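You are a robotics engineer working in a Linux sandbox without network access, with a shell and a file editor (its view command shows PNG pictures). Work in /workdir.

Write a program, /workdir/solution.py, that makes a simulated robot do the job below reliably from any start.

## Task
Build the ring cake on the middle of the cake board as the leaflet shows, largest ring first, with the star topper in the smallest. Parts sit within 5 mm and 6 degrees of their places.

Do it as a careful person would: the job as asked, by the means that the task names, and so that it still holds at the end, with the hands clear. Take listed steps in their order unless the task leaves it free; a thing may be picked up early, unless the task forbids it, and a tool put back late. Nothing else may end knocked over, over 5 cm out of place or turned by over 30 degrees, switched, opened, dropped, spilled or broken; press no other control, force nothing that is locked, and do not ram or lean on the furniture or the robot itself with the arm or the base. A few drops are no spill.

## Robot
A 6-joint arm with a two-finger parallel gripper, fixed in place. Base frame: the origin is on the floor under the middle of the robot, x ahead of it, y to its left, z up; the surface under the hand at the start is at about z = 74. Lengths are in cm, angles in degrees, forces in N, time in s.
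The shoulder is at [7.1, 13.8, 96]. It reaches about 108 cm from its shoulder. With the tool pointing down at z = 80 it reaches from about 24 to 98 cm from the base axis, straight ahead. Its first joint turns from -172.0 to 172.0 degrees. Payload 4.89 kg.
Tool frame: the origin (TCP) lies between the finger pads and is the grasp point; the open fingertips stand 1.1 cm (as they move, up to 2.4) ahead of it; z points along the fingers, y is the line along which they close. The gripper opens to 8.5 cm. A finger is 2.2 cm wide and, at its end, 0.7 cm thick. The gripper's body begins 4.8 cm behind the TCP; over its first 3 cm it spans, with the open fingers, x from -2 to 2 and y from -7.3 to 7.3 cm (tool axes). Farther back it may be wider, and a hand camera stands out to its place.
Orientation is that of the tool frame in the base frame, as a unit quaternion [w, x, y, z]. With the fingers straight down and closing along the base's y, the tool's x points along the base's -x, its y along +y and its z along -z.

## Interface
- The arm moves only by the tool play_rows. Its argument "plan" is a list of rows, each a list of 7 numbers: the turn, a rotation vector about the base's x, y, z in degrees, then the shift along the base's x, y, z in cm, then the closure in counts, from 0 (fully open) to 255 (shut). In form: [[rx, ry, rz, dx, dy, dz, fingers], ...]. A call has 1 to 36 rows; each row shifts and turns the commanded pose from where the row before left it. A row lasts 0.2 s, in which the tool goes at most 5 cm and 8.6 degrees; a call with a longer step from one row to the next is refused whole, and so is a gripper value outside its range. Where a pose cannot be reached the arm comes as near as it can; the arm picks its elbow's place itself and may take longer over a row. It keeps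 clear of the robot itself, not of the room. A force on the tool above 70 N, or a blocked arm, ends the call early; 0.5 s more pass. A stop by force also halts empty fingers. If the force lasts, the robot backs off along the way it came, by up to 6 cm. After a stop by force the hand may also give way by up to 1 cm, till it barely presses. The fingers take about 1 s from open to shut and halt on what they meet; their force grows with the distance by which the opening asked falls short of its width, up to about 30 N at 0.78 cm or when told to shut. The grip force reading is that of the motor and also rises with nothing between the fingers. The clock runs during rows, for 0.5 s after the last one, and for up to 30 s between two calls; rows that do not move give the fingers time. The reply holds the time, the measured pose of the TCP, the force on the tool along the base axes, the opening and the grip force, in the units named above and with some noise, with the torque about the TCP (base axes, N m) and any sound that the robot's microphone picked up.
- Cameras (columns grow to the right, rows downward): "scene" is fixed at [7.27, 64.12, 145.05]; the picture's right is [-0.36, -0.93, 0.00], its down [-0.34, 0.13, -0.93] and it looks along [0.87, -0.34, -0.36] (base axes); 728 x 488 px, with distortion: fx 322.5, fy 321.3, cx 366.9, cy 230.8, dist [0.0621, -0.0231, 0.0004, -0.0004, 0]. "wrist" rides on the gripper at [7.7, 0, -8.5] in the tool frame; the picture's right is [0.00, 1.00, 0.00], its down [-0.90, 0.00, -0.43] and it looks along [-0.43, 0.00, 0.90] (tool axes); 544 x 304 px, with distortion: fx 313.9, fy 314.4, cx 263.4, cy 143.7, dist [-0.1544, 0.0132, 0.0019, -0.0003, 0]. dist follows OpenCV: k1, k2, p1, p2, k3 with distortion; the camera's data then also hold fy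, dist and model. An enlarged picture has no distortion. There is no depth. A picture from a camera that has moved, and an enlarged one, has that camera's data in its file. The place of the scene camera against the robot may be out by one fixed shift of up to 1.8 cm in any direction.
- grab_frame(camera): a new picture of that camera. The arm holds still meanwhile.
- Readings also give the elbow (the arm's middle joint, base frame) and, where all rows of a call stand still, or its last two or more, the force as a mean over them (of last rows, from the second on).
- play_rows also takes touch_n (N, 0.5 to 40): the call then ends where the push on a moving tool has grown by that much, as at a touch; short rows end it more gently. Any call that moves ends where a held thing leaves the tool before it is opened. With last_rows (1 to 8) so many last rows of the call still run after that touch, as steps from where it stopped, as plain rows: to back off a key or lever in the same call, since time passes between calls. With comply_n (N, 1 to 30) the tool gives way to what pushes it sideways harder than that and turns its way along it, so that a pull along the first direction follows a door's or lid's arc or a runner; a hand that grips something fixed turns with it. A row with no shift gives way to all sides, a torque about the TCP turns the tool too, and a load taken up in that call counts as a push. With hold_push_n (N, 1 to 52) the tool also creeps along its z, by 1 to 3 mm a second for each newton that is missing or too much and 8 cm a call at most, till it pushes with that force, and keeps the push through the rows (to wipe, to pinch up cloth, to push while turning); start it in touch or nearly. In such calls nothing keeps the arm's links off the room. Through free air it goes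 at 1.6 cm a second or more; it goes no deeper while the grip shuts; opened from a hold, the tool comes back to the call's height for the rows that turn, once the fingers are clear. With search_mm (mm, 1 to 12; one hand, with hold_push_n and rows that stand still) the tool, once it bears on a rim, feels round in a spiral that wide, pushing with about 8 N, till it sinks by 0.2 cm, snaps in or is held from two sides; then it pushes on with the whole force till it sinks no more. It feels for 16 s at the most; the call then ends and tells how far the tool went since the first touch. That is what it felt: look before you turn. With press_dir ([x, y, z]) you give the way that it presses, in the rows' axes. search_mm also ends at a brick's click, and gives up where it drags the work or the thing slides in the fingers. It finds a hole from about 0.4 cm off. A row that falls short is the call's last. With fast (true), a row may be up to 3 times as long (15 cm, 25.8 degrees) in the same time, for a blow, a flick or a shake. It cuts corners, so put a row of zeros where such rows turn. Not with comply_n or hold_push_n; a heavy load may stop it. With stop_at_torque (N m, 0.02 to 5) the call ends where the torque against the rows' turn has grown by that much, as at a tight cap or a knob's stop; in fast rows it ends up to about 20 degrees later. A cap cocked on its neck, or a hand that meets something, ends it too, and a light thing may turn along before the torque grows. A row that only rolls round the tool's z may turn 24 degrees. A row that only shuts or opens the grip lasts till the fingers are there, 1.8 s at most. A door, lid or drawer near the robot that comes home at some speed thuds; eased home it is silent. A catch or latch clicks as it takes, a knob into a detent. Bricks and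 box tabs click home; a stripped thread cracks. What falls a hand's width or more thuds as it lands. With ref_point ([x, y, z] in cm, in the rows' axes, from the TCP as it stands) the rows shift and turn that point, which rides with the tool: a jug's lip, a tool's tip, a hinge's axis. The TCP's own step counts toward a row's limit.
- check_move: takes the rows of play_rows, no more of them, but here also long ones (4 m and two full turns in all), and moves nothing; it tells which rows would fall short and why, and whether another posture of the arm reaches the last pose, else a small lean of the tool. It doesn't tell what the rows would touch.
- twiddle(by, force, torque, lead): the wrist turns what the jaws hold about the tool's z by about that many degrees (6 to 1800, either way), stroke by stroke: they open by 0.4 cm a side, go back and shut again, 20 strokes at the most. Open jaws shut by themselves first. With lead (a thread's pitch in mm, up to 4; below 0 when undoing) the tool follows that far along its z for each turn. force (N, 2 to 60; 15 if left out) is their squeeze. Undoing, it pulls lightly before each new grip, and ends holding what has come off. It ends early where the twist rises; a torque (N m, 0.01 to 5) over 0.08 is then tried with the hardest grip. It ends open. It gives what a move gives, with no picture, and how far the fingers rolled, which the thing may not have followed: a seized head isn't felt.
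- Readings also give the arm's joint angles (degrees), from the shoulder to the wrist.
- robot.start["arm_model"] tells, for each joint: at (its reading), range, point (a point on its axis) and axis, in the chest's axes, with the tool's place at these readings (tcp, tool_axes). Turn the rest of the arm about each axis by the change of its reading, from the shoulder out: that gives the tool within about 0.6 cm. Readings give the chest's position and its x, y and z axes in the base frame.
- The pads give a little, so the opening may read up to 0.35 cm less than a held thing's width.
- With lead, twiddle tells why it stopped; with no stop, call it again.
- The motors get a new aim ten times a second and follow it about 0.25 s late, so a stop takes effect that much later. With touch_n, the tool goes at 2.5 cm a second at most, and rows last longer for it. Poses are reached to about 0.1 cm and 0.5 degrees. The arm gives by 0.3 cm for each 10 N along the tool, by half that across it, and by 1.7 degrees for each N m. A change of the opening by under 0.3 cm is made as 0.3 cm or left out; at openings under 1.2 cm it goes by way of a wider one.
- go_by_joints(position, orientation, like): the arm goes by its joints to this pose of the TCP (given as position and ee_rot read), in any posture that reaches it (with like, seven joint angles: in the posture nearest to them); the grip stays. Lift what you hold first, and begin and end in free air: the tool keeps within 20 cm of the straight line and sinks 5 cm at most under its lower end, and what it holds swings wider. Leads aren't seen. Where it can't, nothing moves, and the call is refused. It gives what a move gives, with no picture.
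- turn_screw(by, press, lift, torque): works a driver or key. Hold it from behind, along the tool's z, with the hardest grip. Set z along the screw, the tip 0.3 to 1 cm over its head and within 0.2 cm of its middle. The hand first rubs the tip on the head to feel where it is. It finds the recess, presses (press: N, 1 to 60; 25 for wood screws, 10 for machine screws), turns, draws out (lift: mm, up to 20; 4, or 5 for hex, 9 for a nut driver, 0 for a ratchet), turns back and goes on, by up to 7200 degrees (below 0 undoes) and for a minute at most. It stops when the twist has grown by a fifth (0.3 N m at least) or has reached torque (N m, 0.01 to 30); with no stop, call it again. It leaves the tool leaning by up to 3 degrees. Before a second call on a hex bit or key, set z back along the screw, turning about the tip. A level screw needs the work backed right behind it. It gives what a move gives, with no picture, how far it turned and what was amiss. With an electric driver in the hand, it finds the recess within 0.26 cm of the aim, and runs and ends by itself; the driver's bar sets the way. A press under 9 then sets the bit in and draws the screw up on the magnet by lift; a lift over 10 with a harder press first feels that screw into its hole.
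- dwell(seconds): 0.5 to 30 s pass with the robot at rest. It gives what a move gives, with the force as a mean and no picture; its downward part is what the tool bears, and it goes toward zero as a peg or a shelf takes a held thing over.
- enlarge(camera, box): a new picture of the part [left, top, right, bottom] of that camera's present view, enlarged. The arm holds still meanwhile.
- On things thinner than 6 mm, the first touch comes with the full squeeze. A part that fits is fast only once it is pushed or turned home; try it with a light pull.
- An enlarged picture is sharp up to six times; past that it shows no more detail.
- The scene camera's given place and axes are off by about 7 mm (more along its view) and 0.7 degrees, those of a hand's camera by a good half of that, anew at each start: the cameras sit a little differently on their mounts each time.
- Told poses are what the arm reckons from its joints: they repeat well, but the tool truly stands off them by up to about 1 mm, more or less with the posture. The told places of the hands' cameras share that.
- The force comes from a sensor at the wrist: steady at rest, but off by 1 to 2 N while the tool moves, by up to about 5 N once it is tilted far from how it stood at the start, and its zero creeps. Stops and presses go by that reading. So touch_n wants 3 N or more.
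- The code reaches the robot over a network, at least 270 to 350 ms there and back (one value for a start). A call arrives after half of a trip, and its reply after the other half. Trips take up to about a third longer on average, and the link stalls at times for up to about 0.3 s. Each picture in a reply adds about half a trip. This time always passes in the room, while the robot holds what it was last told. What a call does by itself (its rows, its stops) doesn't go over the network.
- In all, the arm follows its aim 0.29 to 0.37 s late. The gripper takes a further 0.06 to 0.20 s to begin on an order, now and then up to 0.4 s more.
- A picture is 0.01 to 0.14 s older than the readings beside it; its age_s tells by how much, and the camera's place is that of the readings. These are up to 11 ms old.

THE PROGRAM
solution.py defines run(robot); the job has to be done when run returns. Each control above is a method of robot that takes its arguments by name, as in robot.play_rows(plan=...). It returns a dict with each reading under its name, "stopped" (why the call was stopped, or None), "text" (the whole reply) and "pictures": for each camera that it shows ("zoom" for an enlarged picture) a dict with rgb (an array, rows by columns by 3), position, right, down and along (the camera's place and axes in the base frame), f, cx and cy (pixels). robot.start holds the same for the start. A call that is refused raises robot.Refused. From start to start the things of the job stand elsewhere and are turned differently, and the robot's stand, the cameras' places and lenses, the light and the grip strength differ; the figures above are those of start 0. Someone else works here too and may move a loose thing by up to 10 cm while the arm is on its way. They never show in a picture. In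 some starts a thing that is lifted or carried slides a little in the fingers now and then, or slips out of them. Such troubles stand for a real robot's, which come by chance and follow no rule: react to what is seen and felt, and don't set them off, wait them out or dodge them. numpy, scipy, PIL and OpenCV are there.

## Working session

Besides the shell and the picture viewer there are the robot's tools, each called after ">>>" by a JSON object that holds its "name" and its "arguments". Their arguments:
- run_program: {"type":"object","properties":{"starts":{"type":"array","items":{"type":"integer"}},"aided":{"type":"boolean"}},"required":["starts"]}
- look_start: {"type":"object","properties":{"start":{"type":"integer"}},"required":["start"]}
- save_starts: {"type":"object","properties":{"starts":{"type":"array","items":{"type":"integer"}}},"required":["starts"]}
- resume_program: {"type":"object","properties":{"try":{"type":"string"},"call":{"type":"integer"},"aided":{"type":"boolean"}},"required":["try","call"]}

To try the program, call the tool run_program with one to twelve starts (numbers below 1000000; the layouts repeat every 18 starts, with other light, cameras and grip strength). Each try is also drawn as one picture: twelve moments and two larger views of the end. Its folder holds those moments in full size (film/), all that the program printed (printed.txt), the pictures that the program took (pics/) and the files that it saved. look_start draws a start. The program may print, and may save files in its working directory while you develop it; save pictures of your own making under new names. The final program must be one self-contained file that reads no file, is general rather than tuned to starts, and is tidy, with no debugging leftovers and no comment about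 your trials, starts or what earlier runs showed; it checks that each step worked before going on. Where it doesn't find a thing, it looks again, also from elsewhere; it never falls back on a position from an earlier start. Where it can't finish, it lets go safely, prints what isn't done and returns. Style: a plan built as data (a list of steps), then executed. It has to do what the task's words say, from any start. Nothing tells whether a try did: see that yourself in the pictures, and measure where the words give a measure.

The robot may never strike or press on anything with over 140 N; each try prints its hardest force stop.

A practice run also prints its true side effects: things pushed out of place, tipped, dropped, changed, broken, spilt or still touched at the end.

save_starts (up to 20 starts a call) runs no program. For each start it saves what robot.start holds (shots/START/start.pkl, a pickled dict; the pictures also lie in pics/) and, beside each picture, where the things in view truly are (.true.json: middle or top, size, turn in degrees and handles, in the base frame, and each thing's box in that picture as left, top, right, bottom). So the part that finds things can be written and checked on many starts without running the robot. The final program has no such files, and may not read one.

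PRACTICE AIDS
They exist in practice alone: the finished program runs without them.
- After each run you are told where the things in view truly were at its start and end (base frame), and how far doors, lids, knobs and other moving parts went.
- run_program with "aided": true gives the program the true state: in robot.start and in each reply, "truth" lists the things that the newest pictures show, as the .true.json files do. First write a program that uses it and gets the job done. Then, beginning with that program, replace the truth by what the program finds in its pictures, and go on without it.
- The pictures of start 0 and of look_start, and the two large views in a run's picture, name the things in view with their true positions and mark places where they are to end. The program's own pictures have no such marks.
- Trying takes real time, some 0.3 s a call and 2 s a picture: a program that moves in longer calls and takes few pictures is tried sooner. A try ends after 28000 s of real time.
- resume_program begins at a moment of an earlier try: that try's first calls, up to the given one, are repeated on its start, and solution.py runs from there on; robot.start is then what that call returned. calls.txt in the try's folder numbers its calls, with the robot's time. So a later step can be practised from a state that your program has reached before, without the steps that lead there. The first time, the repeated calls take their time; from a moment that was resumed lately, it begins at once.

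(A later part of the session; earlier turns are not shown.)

View /workdir/start0/pics/000_scene.png

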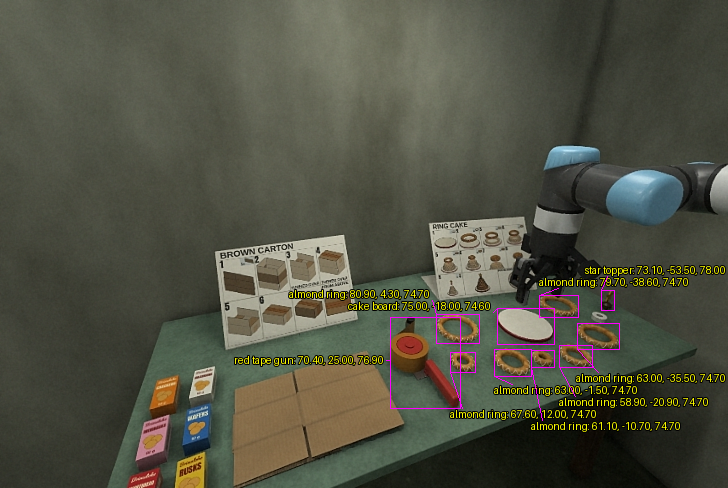

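```bash
cd /workdir && ls runs/011_start0 runs/011_start0/film runs/013_start0; cut -c1-200 runs/011_start0/log.txt | head -150
```

```text
runs/011_start0:
calls.pkl
calls.txt
film
film.png
log.txt
pics
printed.txt
solution.py

runs/011_start0/film:
00_0s.png
01_38s.png
02_79s.png
03_124s.png
04_184s.png
05_263s.png
06_407s.png
07_562s.png
08_732s.png
09_861s.png
10_1008s.png
11_1168s.png

runs/013_start0:
calls.pkl
calls.txt
film
film.png
log.txt
pics
printed.txt
solution.py
  2     3 locate_board [] -> True [ 75.   -17.64  75.2 ]
  4     7 locate_board [] -> True [ 75.03 -17.63  75.2 ]
 22    53 locate_board [] -> True [ 75.03 -17.93  75.12]
 34    73 locate_board [25] -> True [ 75.04 -17.95  75.12]
 34    73 fit_ring [2, P([ 63.04 -35.45  74.67] y0 t0.0), 0.8] -> (P([ 63.08 -35.44  74.67] y0 t0.2), 1.0) 
 34    73 fit_ring [2, P([ 63.04 -35.45  74.67] y0 t0.0), 0.8] -> (P([ 63.09 -35.45  74.63] y0 t1.1), 1.0) 
 34    73 fit_ring [5, P([67.54 12.05 74.67] y0 t0.0), 0.8] -> (P([67.64 12.1  74.66] y0 t0.2), 0.9333333333333333) 
 34    73 fit_ring [5, P([67.54 12.05 74.67] y0 t0.0), 0.8] -> (P([67.6  12.12 74.91] y0 t6.8), 0.8666666666666667) 
 34    73 fit_ring [4, P([ 59.04 -20.7   74.67] y0 t0.0), 0.8] -> (P([ 58.9  -20.82  74.68] y-0 t0.1), 1.0) 
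 34    73 fit_ring [4, P([ 59.04 -20.7   74.67] y0 t0.0), 0.8] -> (P([ 58.9  -20.82  74.7 ] y-0 t0.9), 1.0) 
 34    73 fit_ring [3, P([63.04 -1.45 74.67] y0 t0.0), 0.8] -> (P([63.02 -1.39 74.67] y0 t0.1), 1.0) 
 34    73 fit_ring [3, P([63.04 -1.45 74.67] y0 t0.0), 0.8] -> (P([63.02 -1.43 74.84] y0 t3.5), 1.0) 
 34    73 fit_ring [0, P([81.04  4.3  74.67] y0 t0.0), 0.8] -> (P([80.95  4.39 74.67] y0 t0.2), 1.0) 
 34    73 fit_ring [0, P([81.04  4.3  74.67] y0 t0.0), 0.8] -> (P([80.94  4.39 74.68] y0 t0.6), 1.0) 
 34    73 fit_ring [6, P([ 61.04 -10.7   74.67] y0 t0.0), 0.8] -> (P([ 61.19 -10.67  74.69] y0 t0.0), 0.9666666666666667) 
 34    73 fit_ring [6, P([ 61.04 -10.7   74.67] y0 t0.0), 0.8] -> (P([ 61.21 -10.69  74.78] y-0 t8.1), 1.0) 
 34    73 fit_ring [1, P([ 79.79 -38.45  74.67] y0 t0.0), 0.8] -> (P([ 79.78 -38.48  74.66] y-0 t0.2), 1.0) 
 34    73 fit_ring [1, P([ 79.79 -38.45  74.67] y0 t0.0), 0.8] -> (P([ 79.81 -38.5   74.62] y0 t0.7), 1.0) 
 34    73 > take_ring [0]
 34    73   choose [3.55, 0] -> P([80.95 -1.21 76.61] y0 t0.2) 
 37    84   fit_ring [0, P([80.95  4.39 74.67] y0 t0.0), 0.8] -> (P([80.91  4.38 74.66] y0 t0.0), 0.9333333333333333) 
 37    84   fit_ring [0, P([80.95  4.39 74.67] y0 t0.2), 0.8] -> (P([80.91  4.38 74.66] y-0 t0.1), 0.9333333333333333) 
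 37    84   > reach_in [P([80.91 -1.22 76.6 ] y0 t0.0)]
 39    88   fit_ring [0, P([80.91  4.38 74.67] y0 t0.0), 0.8] -> (P([80.89  4.37 74.66] y0 t0.1), 0.8) 
 39    88   fit_ring [0, P([80.91  4.38 74.66] y0 t0.0), 0.8] -> (P([80.9   4.38 74.65] y-0 t0.5), 0.8) 
 40    92      truth 0 [81.0, 4.4, 74.7] yaw -10.0 tilt 0
 41    95   pinch [1.85, 9.0, np.float64(29.16)] -> None (1.68, 9.0)
 41    95   > lift [0, P([-0.01  5.6   1.94] y-0 t0.5), 2.5]
 42    97        truth 0 [81.1, 4.4, 77.2] yaw -10.0 tilt 0
 43    97   fit_ring [0, P([80.96  4.39 77.1 ] y0 t0.1)] -> (P([81.05  4.46 77.05] y-0 t0.6), 0.8) 
 43    97 take_ring [0] -> False 
 43    97 choose [2.6799999999999997, 0] -> P([ 74.95 -23.63  77.81] y-0 t0.7) 
 44   101    truth 0 [75.1, -18.1, 77.3] yaw -10.0 tilt 1
 45   101 locate_board [] -> True [ 75.01 -17.92  75.12]
 45   101 centre_over [] -> 1.3142867243559664 
 46   106    truth 0 [75.0, -18.1, 75.9] yaw -10.0 tilt 0
 46   106 lower [np.float64(1.3142867243559664)] -> -0.005713275644026794 
 46   106 > release []
 49   111 > inspect_ring [0, P([ 75.01 -18.    75.85] y-0 t0.2)]
 54   124   locate_board [] -> True [ 75.03 -17.93  75.12]
 54   124   fit_ring [0, P([ 75.01 -18.    75.87] y0 t0.0), 0.8] -> (P([ 75.08 -18.    75.83] y0 t0.0), 1.0) 
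 54   124   fit_ring [0, P([ 75.01 -18.    75.85] y-0 t0.2), 0.8] -> (P([ 75.08 -17.97  75.81] y-0 t0.5), 1.0) 
 54   124 > take_ring [1]
 54   124   choose [3.55, 1] -> P([ 77.31 -42.77  76.58] y-30 t0.2) 
 57   130   fit_ring [1, P([ 79.78 -38.48  74.67] y0 t0.0), 0.8] -> (P([ 79.73 -38.48  74.64] y0 t0.1), 0.9333333333333333) 
 57   130   fit_ring [1, P([ 79.78 -38.48  74.66] y-0 t0.2), 0.8] -> (P([ 79.75 -38.46  74.57] y-0 t0.6), 0.9333333333333333) 
 57   130   > reach_in [P([ 77.25 -42.76  76.58] y-30 t0.1)]
 59   135   fit_ring [1, P([ 79.73 -38.48  74.67] y0 t0.0), 0.8] -> (P([ 79.74 -38.47  74.65] y-0 t0.1), 0.8333333333333334) 
 59   135   fit_ring [1, P([ 79.73 -38.48  74.64] y0 t0.1), 0.8] -> (P([ 79.77 -38.46  74.6 ] y-0 t0.7), 0.8333333333333334) 
 61   141      truth 1 [79.8, -38.6, 74.7] yaw 16.0 tilt 0
 62   143   pinch [1.85, 8.0, np.float64(29.16)] -> None (1.57, 7.6)
 62   143   > lift [1, P([0.07 4.95 1.97] y-30 t0.3), 2.5]
 63   145        truth 1 [79.8, -38.6, 77.2] yaw 16.0 tilt 0
 64   145   fit_ring [1, P([ 79.71 -38.52  77.14] y-0 t0.1)] -> (P([ 79.76 -38.47  77.13] y0 t0.8), 0.7666666666666667) 
 64   145 take_ring [1] -> False 
 64   145 choose [2.52, 1] -> P([ 72.54 -22.32  79.27] y-30 t0.8) 
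 65   150    truth 1 [75.1, -18.0, 78.7] yaw 16.0 tilt 1
 66   150    truth 1 [75.0, -18.0, 78.7] yaw 16.0 tilt 1
 66   150 locate_board [] -> True [ 75.03 -17.92  75.12]
 66   150 centre_over [] -> 1.273734057021116 
 67   155    truth 1 [75.1, -18.0, 77.4] yaw 16.0 tilt 0
 67   155 lower [np.float64(1.273734057021116)] -> 0.05373405702111711 
 67   155 > release []
 70   160 > inspect_ring [1, P([ 75.07 -17.91  77.42] y-0 t0.2)]
 75   172   locate_board [] -> True [ 75.04 -17.94  75.12]
 75   172   fit_ring [1, P([ 75.07 -17.91  77.37] y0 t0.0), 0.8] -> (P([ 75.19 -17.98  77.31] y-0 t0.1), 0.9666666666666667) 
 75   172   fit_ring [1, P([ 75.07 -17.91  77.42] y-0 t0.2), 0.8] -> (P([ 75.04 -18.07  77.09] y0 t3.7), 0.9666666666666667) 
 75   172 > take_ring [2]
 75   172   choose [3.58, 2] -> P([ 65.23 -31.72  76.62] y-30 t0.2) 
 78   180   fit_ring [2, P([ 63.08 -35.44  74.67] y0 t0.0), 0.8] -> (P([ 63.03 -35.39  74.64] y-0 t0.1), 0.9) 
 78   180   fit_ring [2, P([ 63.08 -35.44  74.67] y0 t0.2), 0.8] -> (P([ 63.04 -35.41  74.6 ] y0 t0.1), 0.9) 
 78   180   > reach_in [P([ 65.18 -31.67  76.58] y-30 t0.1)]
 80   184   fit_ring [2, P([ 63.03 -35.39  74.67] y0 t0.0), 0.8] -> (P([ 63.01 -35.39  74.64] y-0 t0.1), 0.8666666666666667) 
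 80   184   fit_ring [2, P([ 63.03 -35.39  74.64] y-0 t0.1), 0.8] -> (P([ 63.02 -35.4   74.61] y0 t0.2), 0.8333333333333334) 
 81   188      truth 2 [63.1, -35.5, 74.7] yaw 63.0 tilt 0
 82   191   pinch [1.88, 7.0, np.float64(29.16)] -> None (1.84, 8.4)
 82   191   > lift [2, P([ 0.14 -4.3   2.05] y-30 t0.4), 2.5]
 83   193        truth 2 [63.0, -35.5, 77.2] yaw 63.0 tilt 0
 84   193      truth 2 [63.1, -35.5, 77.2] yaw 63.0 tilt 0
 84   193   fit_ring [2, P([ 62.97 -35.41  77.16] y-0 t0.1)] -> (P([ 63.09 -35.39  77.1 ] y0 t0.2), 0.8666666666666667) 
 84   193 take_ring [2] -> False 
 84   193 choose [2.84, 2] -> P([ 77.15 -14.31  81.01] y-30 t0.6) 
 85   198    truth 2 [75.1, -18.0, 80.0] yaw 64.0 tilt 2
 86   198 locate_board [] -> True [ 75.06 -17.94  75.12]
 86   198 centre_over [] -> 1.2823759089938562 
 87   202    truth 2 [75.1, -18.0, 78.9] yaw 64.0 tilt 0
 87   202 lower [np.float64(1.2823759089938562)] -> 0.062375908993857365 
 87   202 > release []
 90   207 > inspect_ring [2, P([ 75.09 -17.91  78.94] y-0 t0.3)]
 95   219   locate_board [] -> True [ 75.04 -17.94  75.12]
 95   219   fit_ring [2, P([ 75.09 -17.91  78.87] y0 t0.0), 0.8] -> (P([ 75.11 -17.97  78.81] y-0 t0.1), 1.0) 
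 95   219   fit_ring [2, P([ 75.09 -17.91  78.94] y-0 t0.3), 0.8] -> (P([ 75.13 -17.99  78.74] y-0 t0.8), 1.0) 
 95   219 > take_ring [3]
 95   219   choose [3.58, 3] -> P([63.02  2.27 76.6 ] y0 t0.1) 
 98   226   fit_ring [3, P([63.02 -1.39 74.67] y0 t0.0), 0.8] -> (P([63.03 -1.44 74.64] y-0 t0.2), 0.9) 
 98   226   fit_ring [3, P([63.02 -1.39 74.67] y0 t0.1), 0.8] -> (P([63.05 -1.46 74.61] y0 t0.8), 0.9) 
 98   226   > reach_in [P([63.04  2.2  76.59] y-0 t0.2)]
100   230   fit_ring [3, P([63.03 -1.44 74.67] y0 t0.0), 0.8] -> (P([63.   -1.41 74.63] y-0 t0.2), 0.9) 
100   230   fit_ring [3, P([63.03 -1.44 74.64] y-0 t0.2), 0.8] -> (P([63.04 -1.45 74.55] y-0 t0.5), 0.9) 
101   234   pinch [1.88, 6.0, np.float64(29.16)] -> None (1.89, 6.4)
101   234   > lift [3, P([ 0.08 -3.65  2.03] y0 t0.4), 2.5]
102   236        truth 3 [63.0, -1.5, 77.2] yaw 93.0 tilt 0
103   236   fit_ring [3, P([63.03 -1.49 77.11] y-0 t0.2)] -> (P([63.03 -1.41 77.14] y0 t0.7), 0.7666666666666667) 
103   236 take_ring [3] -> False 
103   236 choose [2.8899999999999997, 3] -> P([ 75.1  -14.37  82.37] y0 t0.3) 
104   242    truth 3 [75.0, -18.0, 81.7] yaw 93.0 tilt 1
105   242    truth 3 [75.0, -18.0, 81.8] yaw 93.0 tilt 1
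105   242 locate_board [] -> True [ 75.05 -17.94  75.12]
105   242 centre_over [] -> 1.2600530413155724 
106   246    truth 3 [75.0, -18.0, 80.4] yaw 93.0 tilt 0
106   246 lower [np.float64(1.2600530413155724)] -> -0.05994695868442079 
106   246 > release []
109   251 > inspect_ring [3, P([ 75.02 -17.89  80.31] y-0 t0.5)]
114   263   locate_board [] -> True [ 75.02 -17.94  75.12]
114   263   fit_ring [3, P([ 75.02 -17.89  80.37] y0 t0.0), 0.8] -> (P([ 75.05 -17.93  80.32] y-0 t0.0), 1.0) 
114   263   fit_ring [3, P([ 75.02 -17.89  80.31] y-0 t0.5), 0.8] -> (P([ 75.06 -17.92  80.03] y-0 t3.6), 1.0) 
114   263 > take_ring [4]
114   263   choose [3.2, 4] -> P([ 59.68 -17.92  76.61] y-15 t0.1) 
117   270   fit_ring [4, P([ 58.9  -20.82  74.67] y0 t0.0), 0.8] -> (P([ 58.91 -20.84  74.65] y-0 t0.1), 0.8666666666666667) 
117   270   fit_ring [4, P([ 58.9  -20.82  74.68] y-0 t0.1), 0.8] -> (P([ 58.94 -20.86  74.58] y-0 t0.1), 0.8666666666666667) 
117   270   > reach_in [P([ 59.69 -17.94  76.58] y-15 t0.1)]
119   275   fit_ring [4, P([ 58.91 -20.84  74.67] y0 t0.0), 0.8] -> (P([ 58.89 -20.82  74.65] y-0 t0.1), 0.8333333333333334) 
119   275   fit_ring [4, P([ 58.91 -20.84  74.65] y-0 t0.1), 0.8] -> (P([ 58.91 -20.84  74.61] y0 t0.4), 0.8333333333333334) 
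120   278      truth 4 [59.0, -21.0, 74.7] yaw 110.0 tilt 0
120   278   pinch [1.9, 6.0, np.float64(29.16)] -> None (1.95, 7.3)
120   278   > lift [4, P([ 0.09 -3.    1.89] y-15 t0.1), 2.5]
121   280        truth 4 [59.0, -21.0, 77.3] yaw 110.0 tilt 0
122   280      truth 4 [59.0, -21.0, 77.2] yaw 110.0 tilt 0
122   280   fit_ring [4, P([ 58.86 -20.94  77.17] y-0 t0.2)] -> (P([ 58.94 -20.84  77.21] y-0 t0.6), 0.8666666666666667) 
122   280 take_ring [4] -> False 
122   280 choose [2.95, 4] -> P([ 75.77 -15.16  83.72] y-15 t0.5) 
123   285    truth 4 [75.0, -18.1, 83.2] yaw 110.0 tilt 1
124   285 locate_board [] -> True [ 75.04 -17.94  75.12]
125   287    truth 4 [75.1, -18.0, 83.2] yaw 110.0 tilt 1
126   288    truth 4 [75.0, -18.1, 83.2] yaw 110.0 tilt 1
126   288 centre_over [] -> 1.2491294199373613 
127   292    truth 4 [75.0, -18.1, 81.9] yaw 110.0 tilt 0
127   292 lower [np.float64(1.2491294199373613)] -> 0.039129419937367516 
127   292 > release []
130   297 > inspect_ring [4, P([ 75.   -17.95  81.91] y-0 t0.4)]
135   310   locate_board [] -> True [ 75.04 -17.93  75.12]
135   310   fit_ring [4, P([ 75.   -17.95  81.87] y0 t0.0), 0.8] -> (P([ 75.04 -17.99  81.82] y0 t0.0), 1.0) 
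135   310   fit_ring [4, P([ 75.   -17.95  81.91] y-0 t0.4), 0.8] -> (P([ 75.05 -17.99  81.62] y0 t2.4), 1.0) 
135   310 > take_ring [5]
135   310   choose [8.12, 5] -> P([67.65 12.1  75.98] y45 t0.2) 
138   316   fit_ring [5, P([67.64 12.1  74.67] y0 t0.0), 0.8] -> (P([67.62 11.98 74.65] y0 t0.1), 1.0) 
138   316   fit_ring [5, P([67.64 12.1  74.66] y0 t0.2), 0.8] -> (P([67.67 12.02 74.55] y-0 t0.4), 1.0) 
138   316   > reach_in [P([67.62 11.99 75.96] y45 t0.1)]
140   320   fit_ring [5, P([67.62 11.98 74.67] y0 t0.0), 0.8] -> (P([67.62 11.96 74.66] y0 t0.1), 0.9666666666666667) 
140   320   fit_ring [5, P([67.62 11.98 74.65] y0 t0.1), 0.8] -> (P([67.65 11.97 74.63] y-0 t0.6), 1.0) 
```

```bash
cd /workdir && cut -c1-170 runs/011_start0/log.txt | sed -n 150,330p | grep -v "fit_ring" | head -120
```

```text
141   325      truth 5 [67.6, 11.9, 74.8] yaw 166.0 tilt 0
141   325   pinch [6.42, 5.0, np.float64(29.16)] -> None (6.4, 6.0)
141   325   > lift [5, P([-0.06 -0.    1.29] y45 t0.1), 2.5]
142   327        truth 5 [67.7, 12.0, 77.2] yaw 166.0 tilt 0
143   327 take_ring [5] -> False 
143   327 choose [7.4, 5] -> P([ 75.09 -17.94  84.63] y30 t0.7) 
144   330 !! stopped in row 10: the held thing left the tool; the commanded pose is now the measured one None []
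144   330    truth 5 [69.7, 3.5, 74.7] yaw 162.0 tilt 0
144   330 > let_go []
147   338 > survey []
159   357   locate_board [25] -> True [ 75.02 -17.94  75.12]
159   357 survey [] -> None [ 75.02 -17.94  75.12] 0.4 {0: P([ 75.08 -18.    75.83] y0 t0.0), 1: P([ 75.19 -17.98  77.31] y-0 t0.1), 2: P([ 75.11 -17.97  78.81] y-0 t0.1)
159   357 > take_ring [5]
159   357   choose [8.12, 5] -> P([69.77  3.62 75.99] y0 t0.2) 
162   366   > reach_in [P([69.72  3.58 75.96] y-0 t0.1)]
165   375      truth 5 [69.7, 3.5, 74.8] yaw 163.0 tilt 0
166   377   pinch [6.42, 5.0, np.float64(29.16)] -> None (6.32, 4.2)
166   377   > lift [5, P([ 0.02 -0.    1.3 ] y-0 t0.3), 2.5]
167   379        truth 5 [69.7, 3.5, 77.2] yaw 163.0 tilt 0
168   379      truth 5 [69.7, 3.5, 77.3] yaw 163.0 tilt 0
168   379 take_ring [5] -> False 
168   379 choose [7.32, 5] -> P([ 75.05 -18.05  84.52] y-0 t0.3) 
169   385    truth 5 [75.1, -18.1, 84.7] yaw 163.0 tilt 1
170   385 locate_board [] -> True [ 75.04 -17.92  75.12]
171   386    truth 5 [75.1, -18.0, 84.6] yaw 163.0 tilt 1
171   386 centre_over [] -> 1.3130567725616942 
172   390    truth 5 [75.1, -18.0, 83.5] yaw 163.0 tilt 0
172   390 lower [np.float64(1.3130567725616942)] -> 0.10305677256170043 
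172   390 > release []
173   392      truth 5 [75.1, -18.0, 83.4] yaw 163.0 tilt 0
175   396 > inspect_ring [5, P([ 75.06 -17.92  83.47] y0 t0.4)]
180   407   locate_board [] -> True [ 75.03 -17.93  75.12]
180   407 > take_ring [6]
180   407   choose [6.8500000000000005, 6] -> P([ 61.18 -10.68  76.28] y-15 t0.1) 
183   413   > reach_in [P([ 61.14 -10.7   76.25] y-15 t0.1)]
186   422      truth 6 [61.2, -10.7, 74.8] yaw -177.0 tilt 0
187   425      truth 6 [61.2, -10.7, 74.7] yaw -177.0 tilt 0
187   425   pinch [5.15, 5.0, np.float64(29.16)] -> None (5.09, 4.7)
187   425   > lift [6, P([ 0.09 -0.    1.65] y-15 t0.2), 2.5]
188   426        truth 6 [61.1, -10.6, 77.2] yaw -177.0 tilt 0
189   426 take_ring [6] -> False 
189   426 choose [6.09, 6] -> P([ 75.14 -18.09  86.42] y-15 t0.6) 
190   432    truth 6 [75.2, -18.1, 86.1] yaw -177.0 tilt 1
191   432 locate_board [] -> True [ 75.02 -17.94  75.12]
192   434    truth 6 [75.1, -18.1, 86.1] yaw -177.0 tilt 1
192   434 centre_over [] -> 1.292670123436821 
193   438    truth 6 [75.1, -18.1, 84.9] yaw -177.0 tilt 0
193   438 lower [np.float64(1.292670123436821)] -> 0.05267012343682609 
193   438 > release []
196   443 > inspect_ring [6, P([ 75.02 -17.97  84.92] y0 t0.1)]
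201   455   locate_board [] -> True [ 75.02 -17.92  75.12]
202   457 > measure_topper [P([ 72.77 -52.94  73.92] y0 t0.0)]
208   466   fit_topper [P([ 72.77 -52.94  73.92] y0 t0.0), 1.2] -> (P([ 73.16 -53.36  73.91] y-80 t0.1), np.float64(0.703125), 0.7868852459016393) 
208   466   fit_topper [P([ 72.77 -52.94  73.92] y45 t0.0), 1.2] -> (P([ 73.16 -53.36  73.91] y100 t0.1), np.float64(0.703125), 0.7868852459016393) 
208   466   fit_topper [P([ 72.77 -52.94  73.92] y90 t0.0), 1.2] -> (P([ 73.16 -53.36  73.91] y100 t0.1), np.float64(0.703125), 0.7868852459016393) 
208   466   fit_topper [P([ 72.77 -52.94  73.92] y135 t0.0), 1.2] -> (P([ 73.16 -53.36  73.91] y100 t0.1), np.float64(0.703125), 0.7889344262295082) 
208   466 measure_topper [P([ 72.77 -52.94  73.92] y0 t0.0)] -> P([ 73.16 -53.36  73.91] y100 t0.1) 
208   466 > take_topper []
208   466   choose [3.5, 'topper'] -> P([ 73.15 -53.36  81.02] y-80 t0.1) 
211   469   fit_topper [P([ 73.16 -53.36  73.91] y100 t0.1)] -> (P([ 73.18 -53.39  73.9 ] y99 t0.1), np.float64(0.90625), 0.895397489539749) 
212   473   > reach_in [P([ 73.15 -53.36  81.02] y-80 t0.1)]
214   482      truth star topper [73.2, -53.4, 78.0] yaw 101.0 tilt 0
214   482   > lift ['topper', P([-0.02 -0.    7.17] y-180 t0.1), 2.0]
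215   484        truth star topper [73.2, -53.4, 80.0] yaw 101.0 tilt 0
216   484      truth star topper [73.2, -53.5, 80.0] yaw 101.0 tilt 0
217   484   fit_topper [P([ 73.18 -53.38  75.92] y100 t0.1), 1.0] -> (P([ 73.27 -53.5   75.75] y100 t2.0), np.float64(0.625), 0.782608695652174) 
217   484   measure_held_topper [] -> None ('topper', P([-0.16  0.07  7.34] y-180 t2.1))
217   484 choose [1.4, 'topper'] -> P([ 75.03 -18.14  91.76] y-89 t2.1) 
218   492    truth 4 [75.0, -18.0, 81.9] yaw 110.0 tilt 0
218   492    truth 5 [75.3, -16.8, 83.4] yaw 164.0 tilt 0
218   492    truth 6 [75.4, -16.0, 84.9] yaw -175.0 tilt 0
218   492    truth star topper [74.9, -19.3, 89.0] yaw 90.0 tilt 2
220   492 fit_topper [P([ 75.06 -18.04  87.42] y90 t0.1), 1.0] -> (P([ 74.85 -18.91  86.  ] y90 t4.0), np.float64(0.3125), 0.8201438848920863) 
220   492 measure_held_topper [] -> None ('topper', P([-0.16  0.07  7.34] y-180 t2.1))
220   492 centre_over [] -> 3.004299969875703 
221   495    truth star topper [74.9, -19.3, 88.5] yaw 90.0 tilt 2
222   497 lower [np.float64(3.004299969875703)] -> 2.514299969875694 
223   498    truth star topper [74.9, -19.3, 90.0] yaw 90.0 tilt 2
225   498 fit_topper [P([ 75.04 -18.03  88.39] y90 t0.3), 1.0] -> (P([ 75.04 -19.04  86.84] y90 t4.1), np.float64(0.375), 0.845679012345679) 
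225   498 measure_held_topper [] -> None ('topper', P([-0.16  0.07  7.34] y-180 t2.1))
225   498 centre_over [] -> 3.97417178982073 
226   504    truth star topper [75.0, -19.3, 88.5] yaw 90.0 tilt 2
227   506    truth 5 [75.3, -16.7, 83.4] yaw 164.0 tilt 0
227   506 lower [np.float64(3.97417178982073)] -> 2.4541717898207196 
228   507    truth 6 [75.5, -16.0, 84.9] yaw -175.0 tilt 0
228   507    truth star topper [75.0, -19.3, 89.9] yaw 90.0 tilt 2
230   507 fit_topper [P([ 75.03 -18.06  88.31] y90 t0.3), 1.0] -> (P([ 74.95 -19.09  86.69] y90 t3.8), np.float64(0.4375), 0.8120300751879699) 
230   507 measure_held_topper [] -> None ('topper', P([-1.24 -0.02  8.92] y-179 t5.8))
231   510    truth star topper [75.1, -18.2, 89.9] yaw 90.0 tilt 2
231   510 centre_over [] -> 2.2874308449331977 
232   512    truth star topper [75.1, -18.3, 89.7] yaw 90.0 tilt 2
233   513    truth star topper [75.2, -18.2, 89.7] yaw 90.0 tilt 2
233   513 lower [np.float64(2.2874308449331977)] -> 2.0374308449331977 
234   515    truth star topper [75.2, -18.2, 91.1] yaw 90.0 tilt 2
235   515    truth star topper [75.2, -18.2, 91.2] yaw 90.0 tilt 2
236   515 fit_topper [P([ 75.17 -18.    87.92] y90 t3.8), 1.0] -> (P([ 75.2  -18.3   87.16] y90 t3.6), np.float64(0.5625), 0.8888888888888888) 
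236   515 measure_held_topper [] -> None ('topper', P([-1.57  0.    9.67] y-180 t5.6))
237   517    truth star topper [75.0, -17.9, 91.2] yaw 90.0 tilt 2
237   517 centre_over [] -> 2.7540422752363867 
238   522    truth star topper [75.1, -17.9, 89.7] yaw 90.0 tilt 2
239   523    truth star topper [75.0, -17.9, 89.7] yaw 90.0 tilt 2
239   523 lower [np.float64(2.7540422752363867)] -> 1.2740422752363827 
240   524    truth star topper [75.0, -17.9, 91.2] yaw 90.0 tilt 2
240   524 > let_go []
241   532      truth star topper [73.3, -54.7, 78.0] yaw 100.0 tilt 4
242   533      truth star topper [73.3, -54.7, 78.0] yaw 100.0 tilt 3
243   535      truth star topper [73.3, -54.6, 78.0] yaw 100.0 tilt 3
243   535   lower [np.float64(2.5900000000000034)] -> 2.5900000000000034 
243   535   > release []
244   536        truth star topper [73.3, -54.8, 78.0] yaw 100.0 tilt 0
249   547 > survey []
261   569   locate_board [25] -> True [ 75.03 -17.93  75.12]
261   569 survey [] -> None [ 75.03 -17.93  75.12] -0.1 {0: P([ 75.08 -18.    75.83] y0 t0.0), 1: P([ 75.19 -17.98  77.31] y-0 t0.1), 2: P([ 75.11 -17.97  78.81] y-0 t0.1
262   572 > measure_topper [P([ 73.03 -54.43  73.92] y0 t0.0)]
268   582   fit_topper [P([ 73.03 -54.43  73.92] y0 t0.0), 1.2] -> (P([ 73.4  -54.71  73.93] y-14 t0.0), np.float64(0.75), 0.15020576131687244) 
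268   582   fit_topper [P([ 73.03 -54.43  73.92] y45 t0.0), 1.2] -> (P([ 73.38 -54.71  73.91] y101 t0.1), np.float64(0.75), 0.831275720164609) 
268   582   fit_topper [P([ 73.03 -54.43  73.92] y90 t0.0), 1.2] -> (P([ 73.38 -54.71  73.91] y101 t0.1), np.float64(0.75), 0.831275720164609) 
268   582   fit_topper [P([ 73.03 -54.43  73.92] y135 t0.0), 1.2] -> (P([ 73.38 -54.71  73.91] y101 t0.2), np.float64(0.75), 0.831275720164609) 
268   582 measure_topper [P([ 73.03 -54.43  73.92] y0 t0.0)] -> P([ 73.38 -54.71  73.91] y101 t0.1) 
268   582 > take_topper []
```

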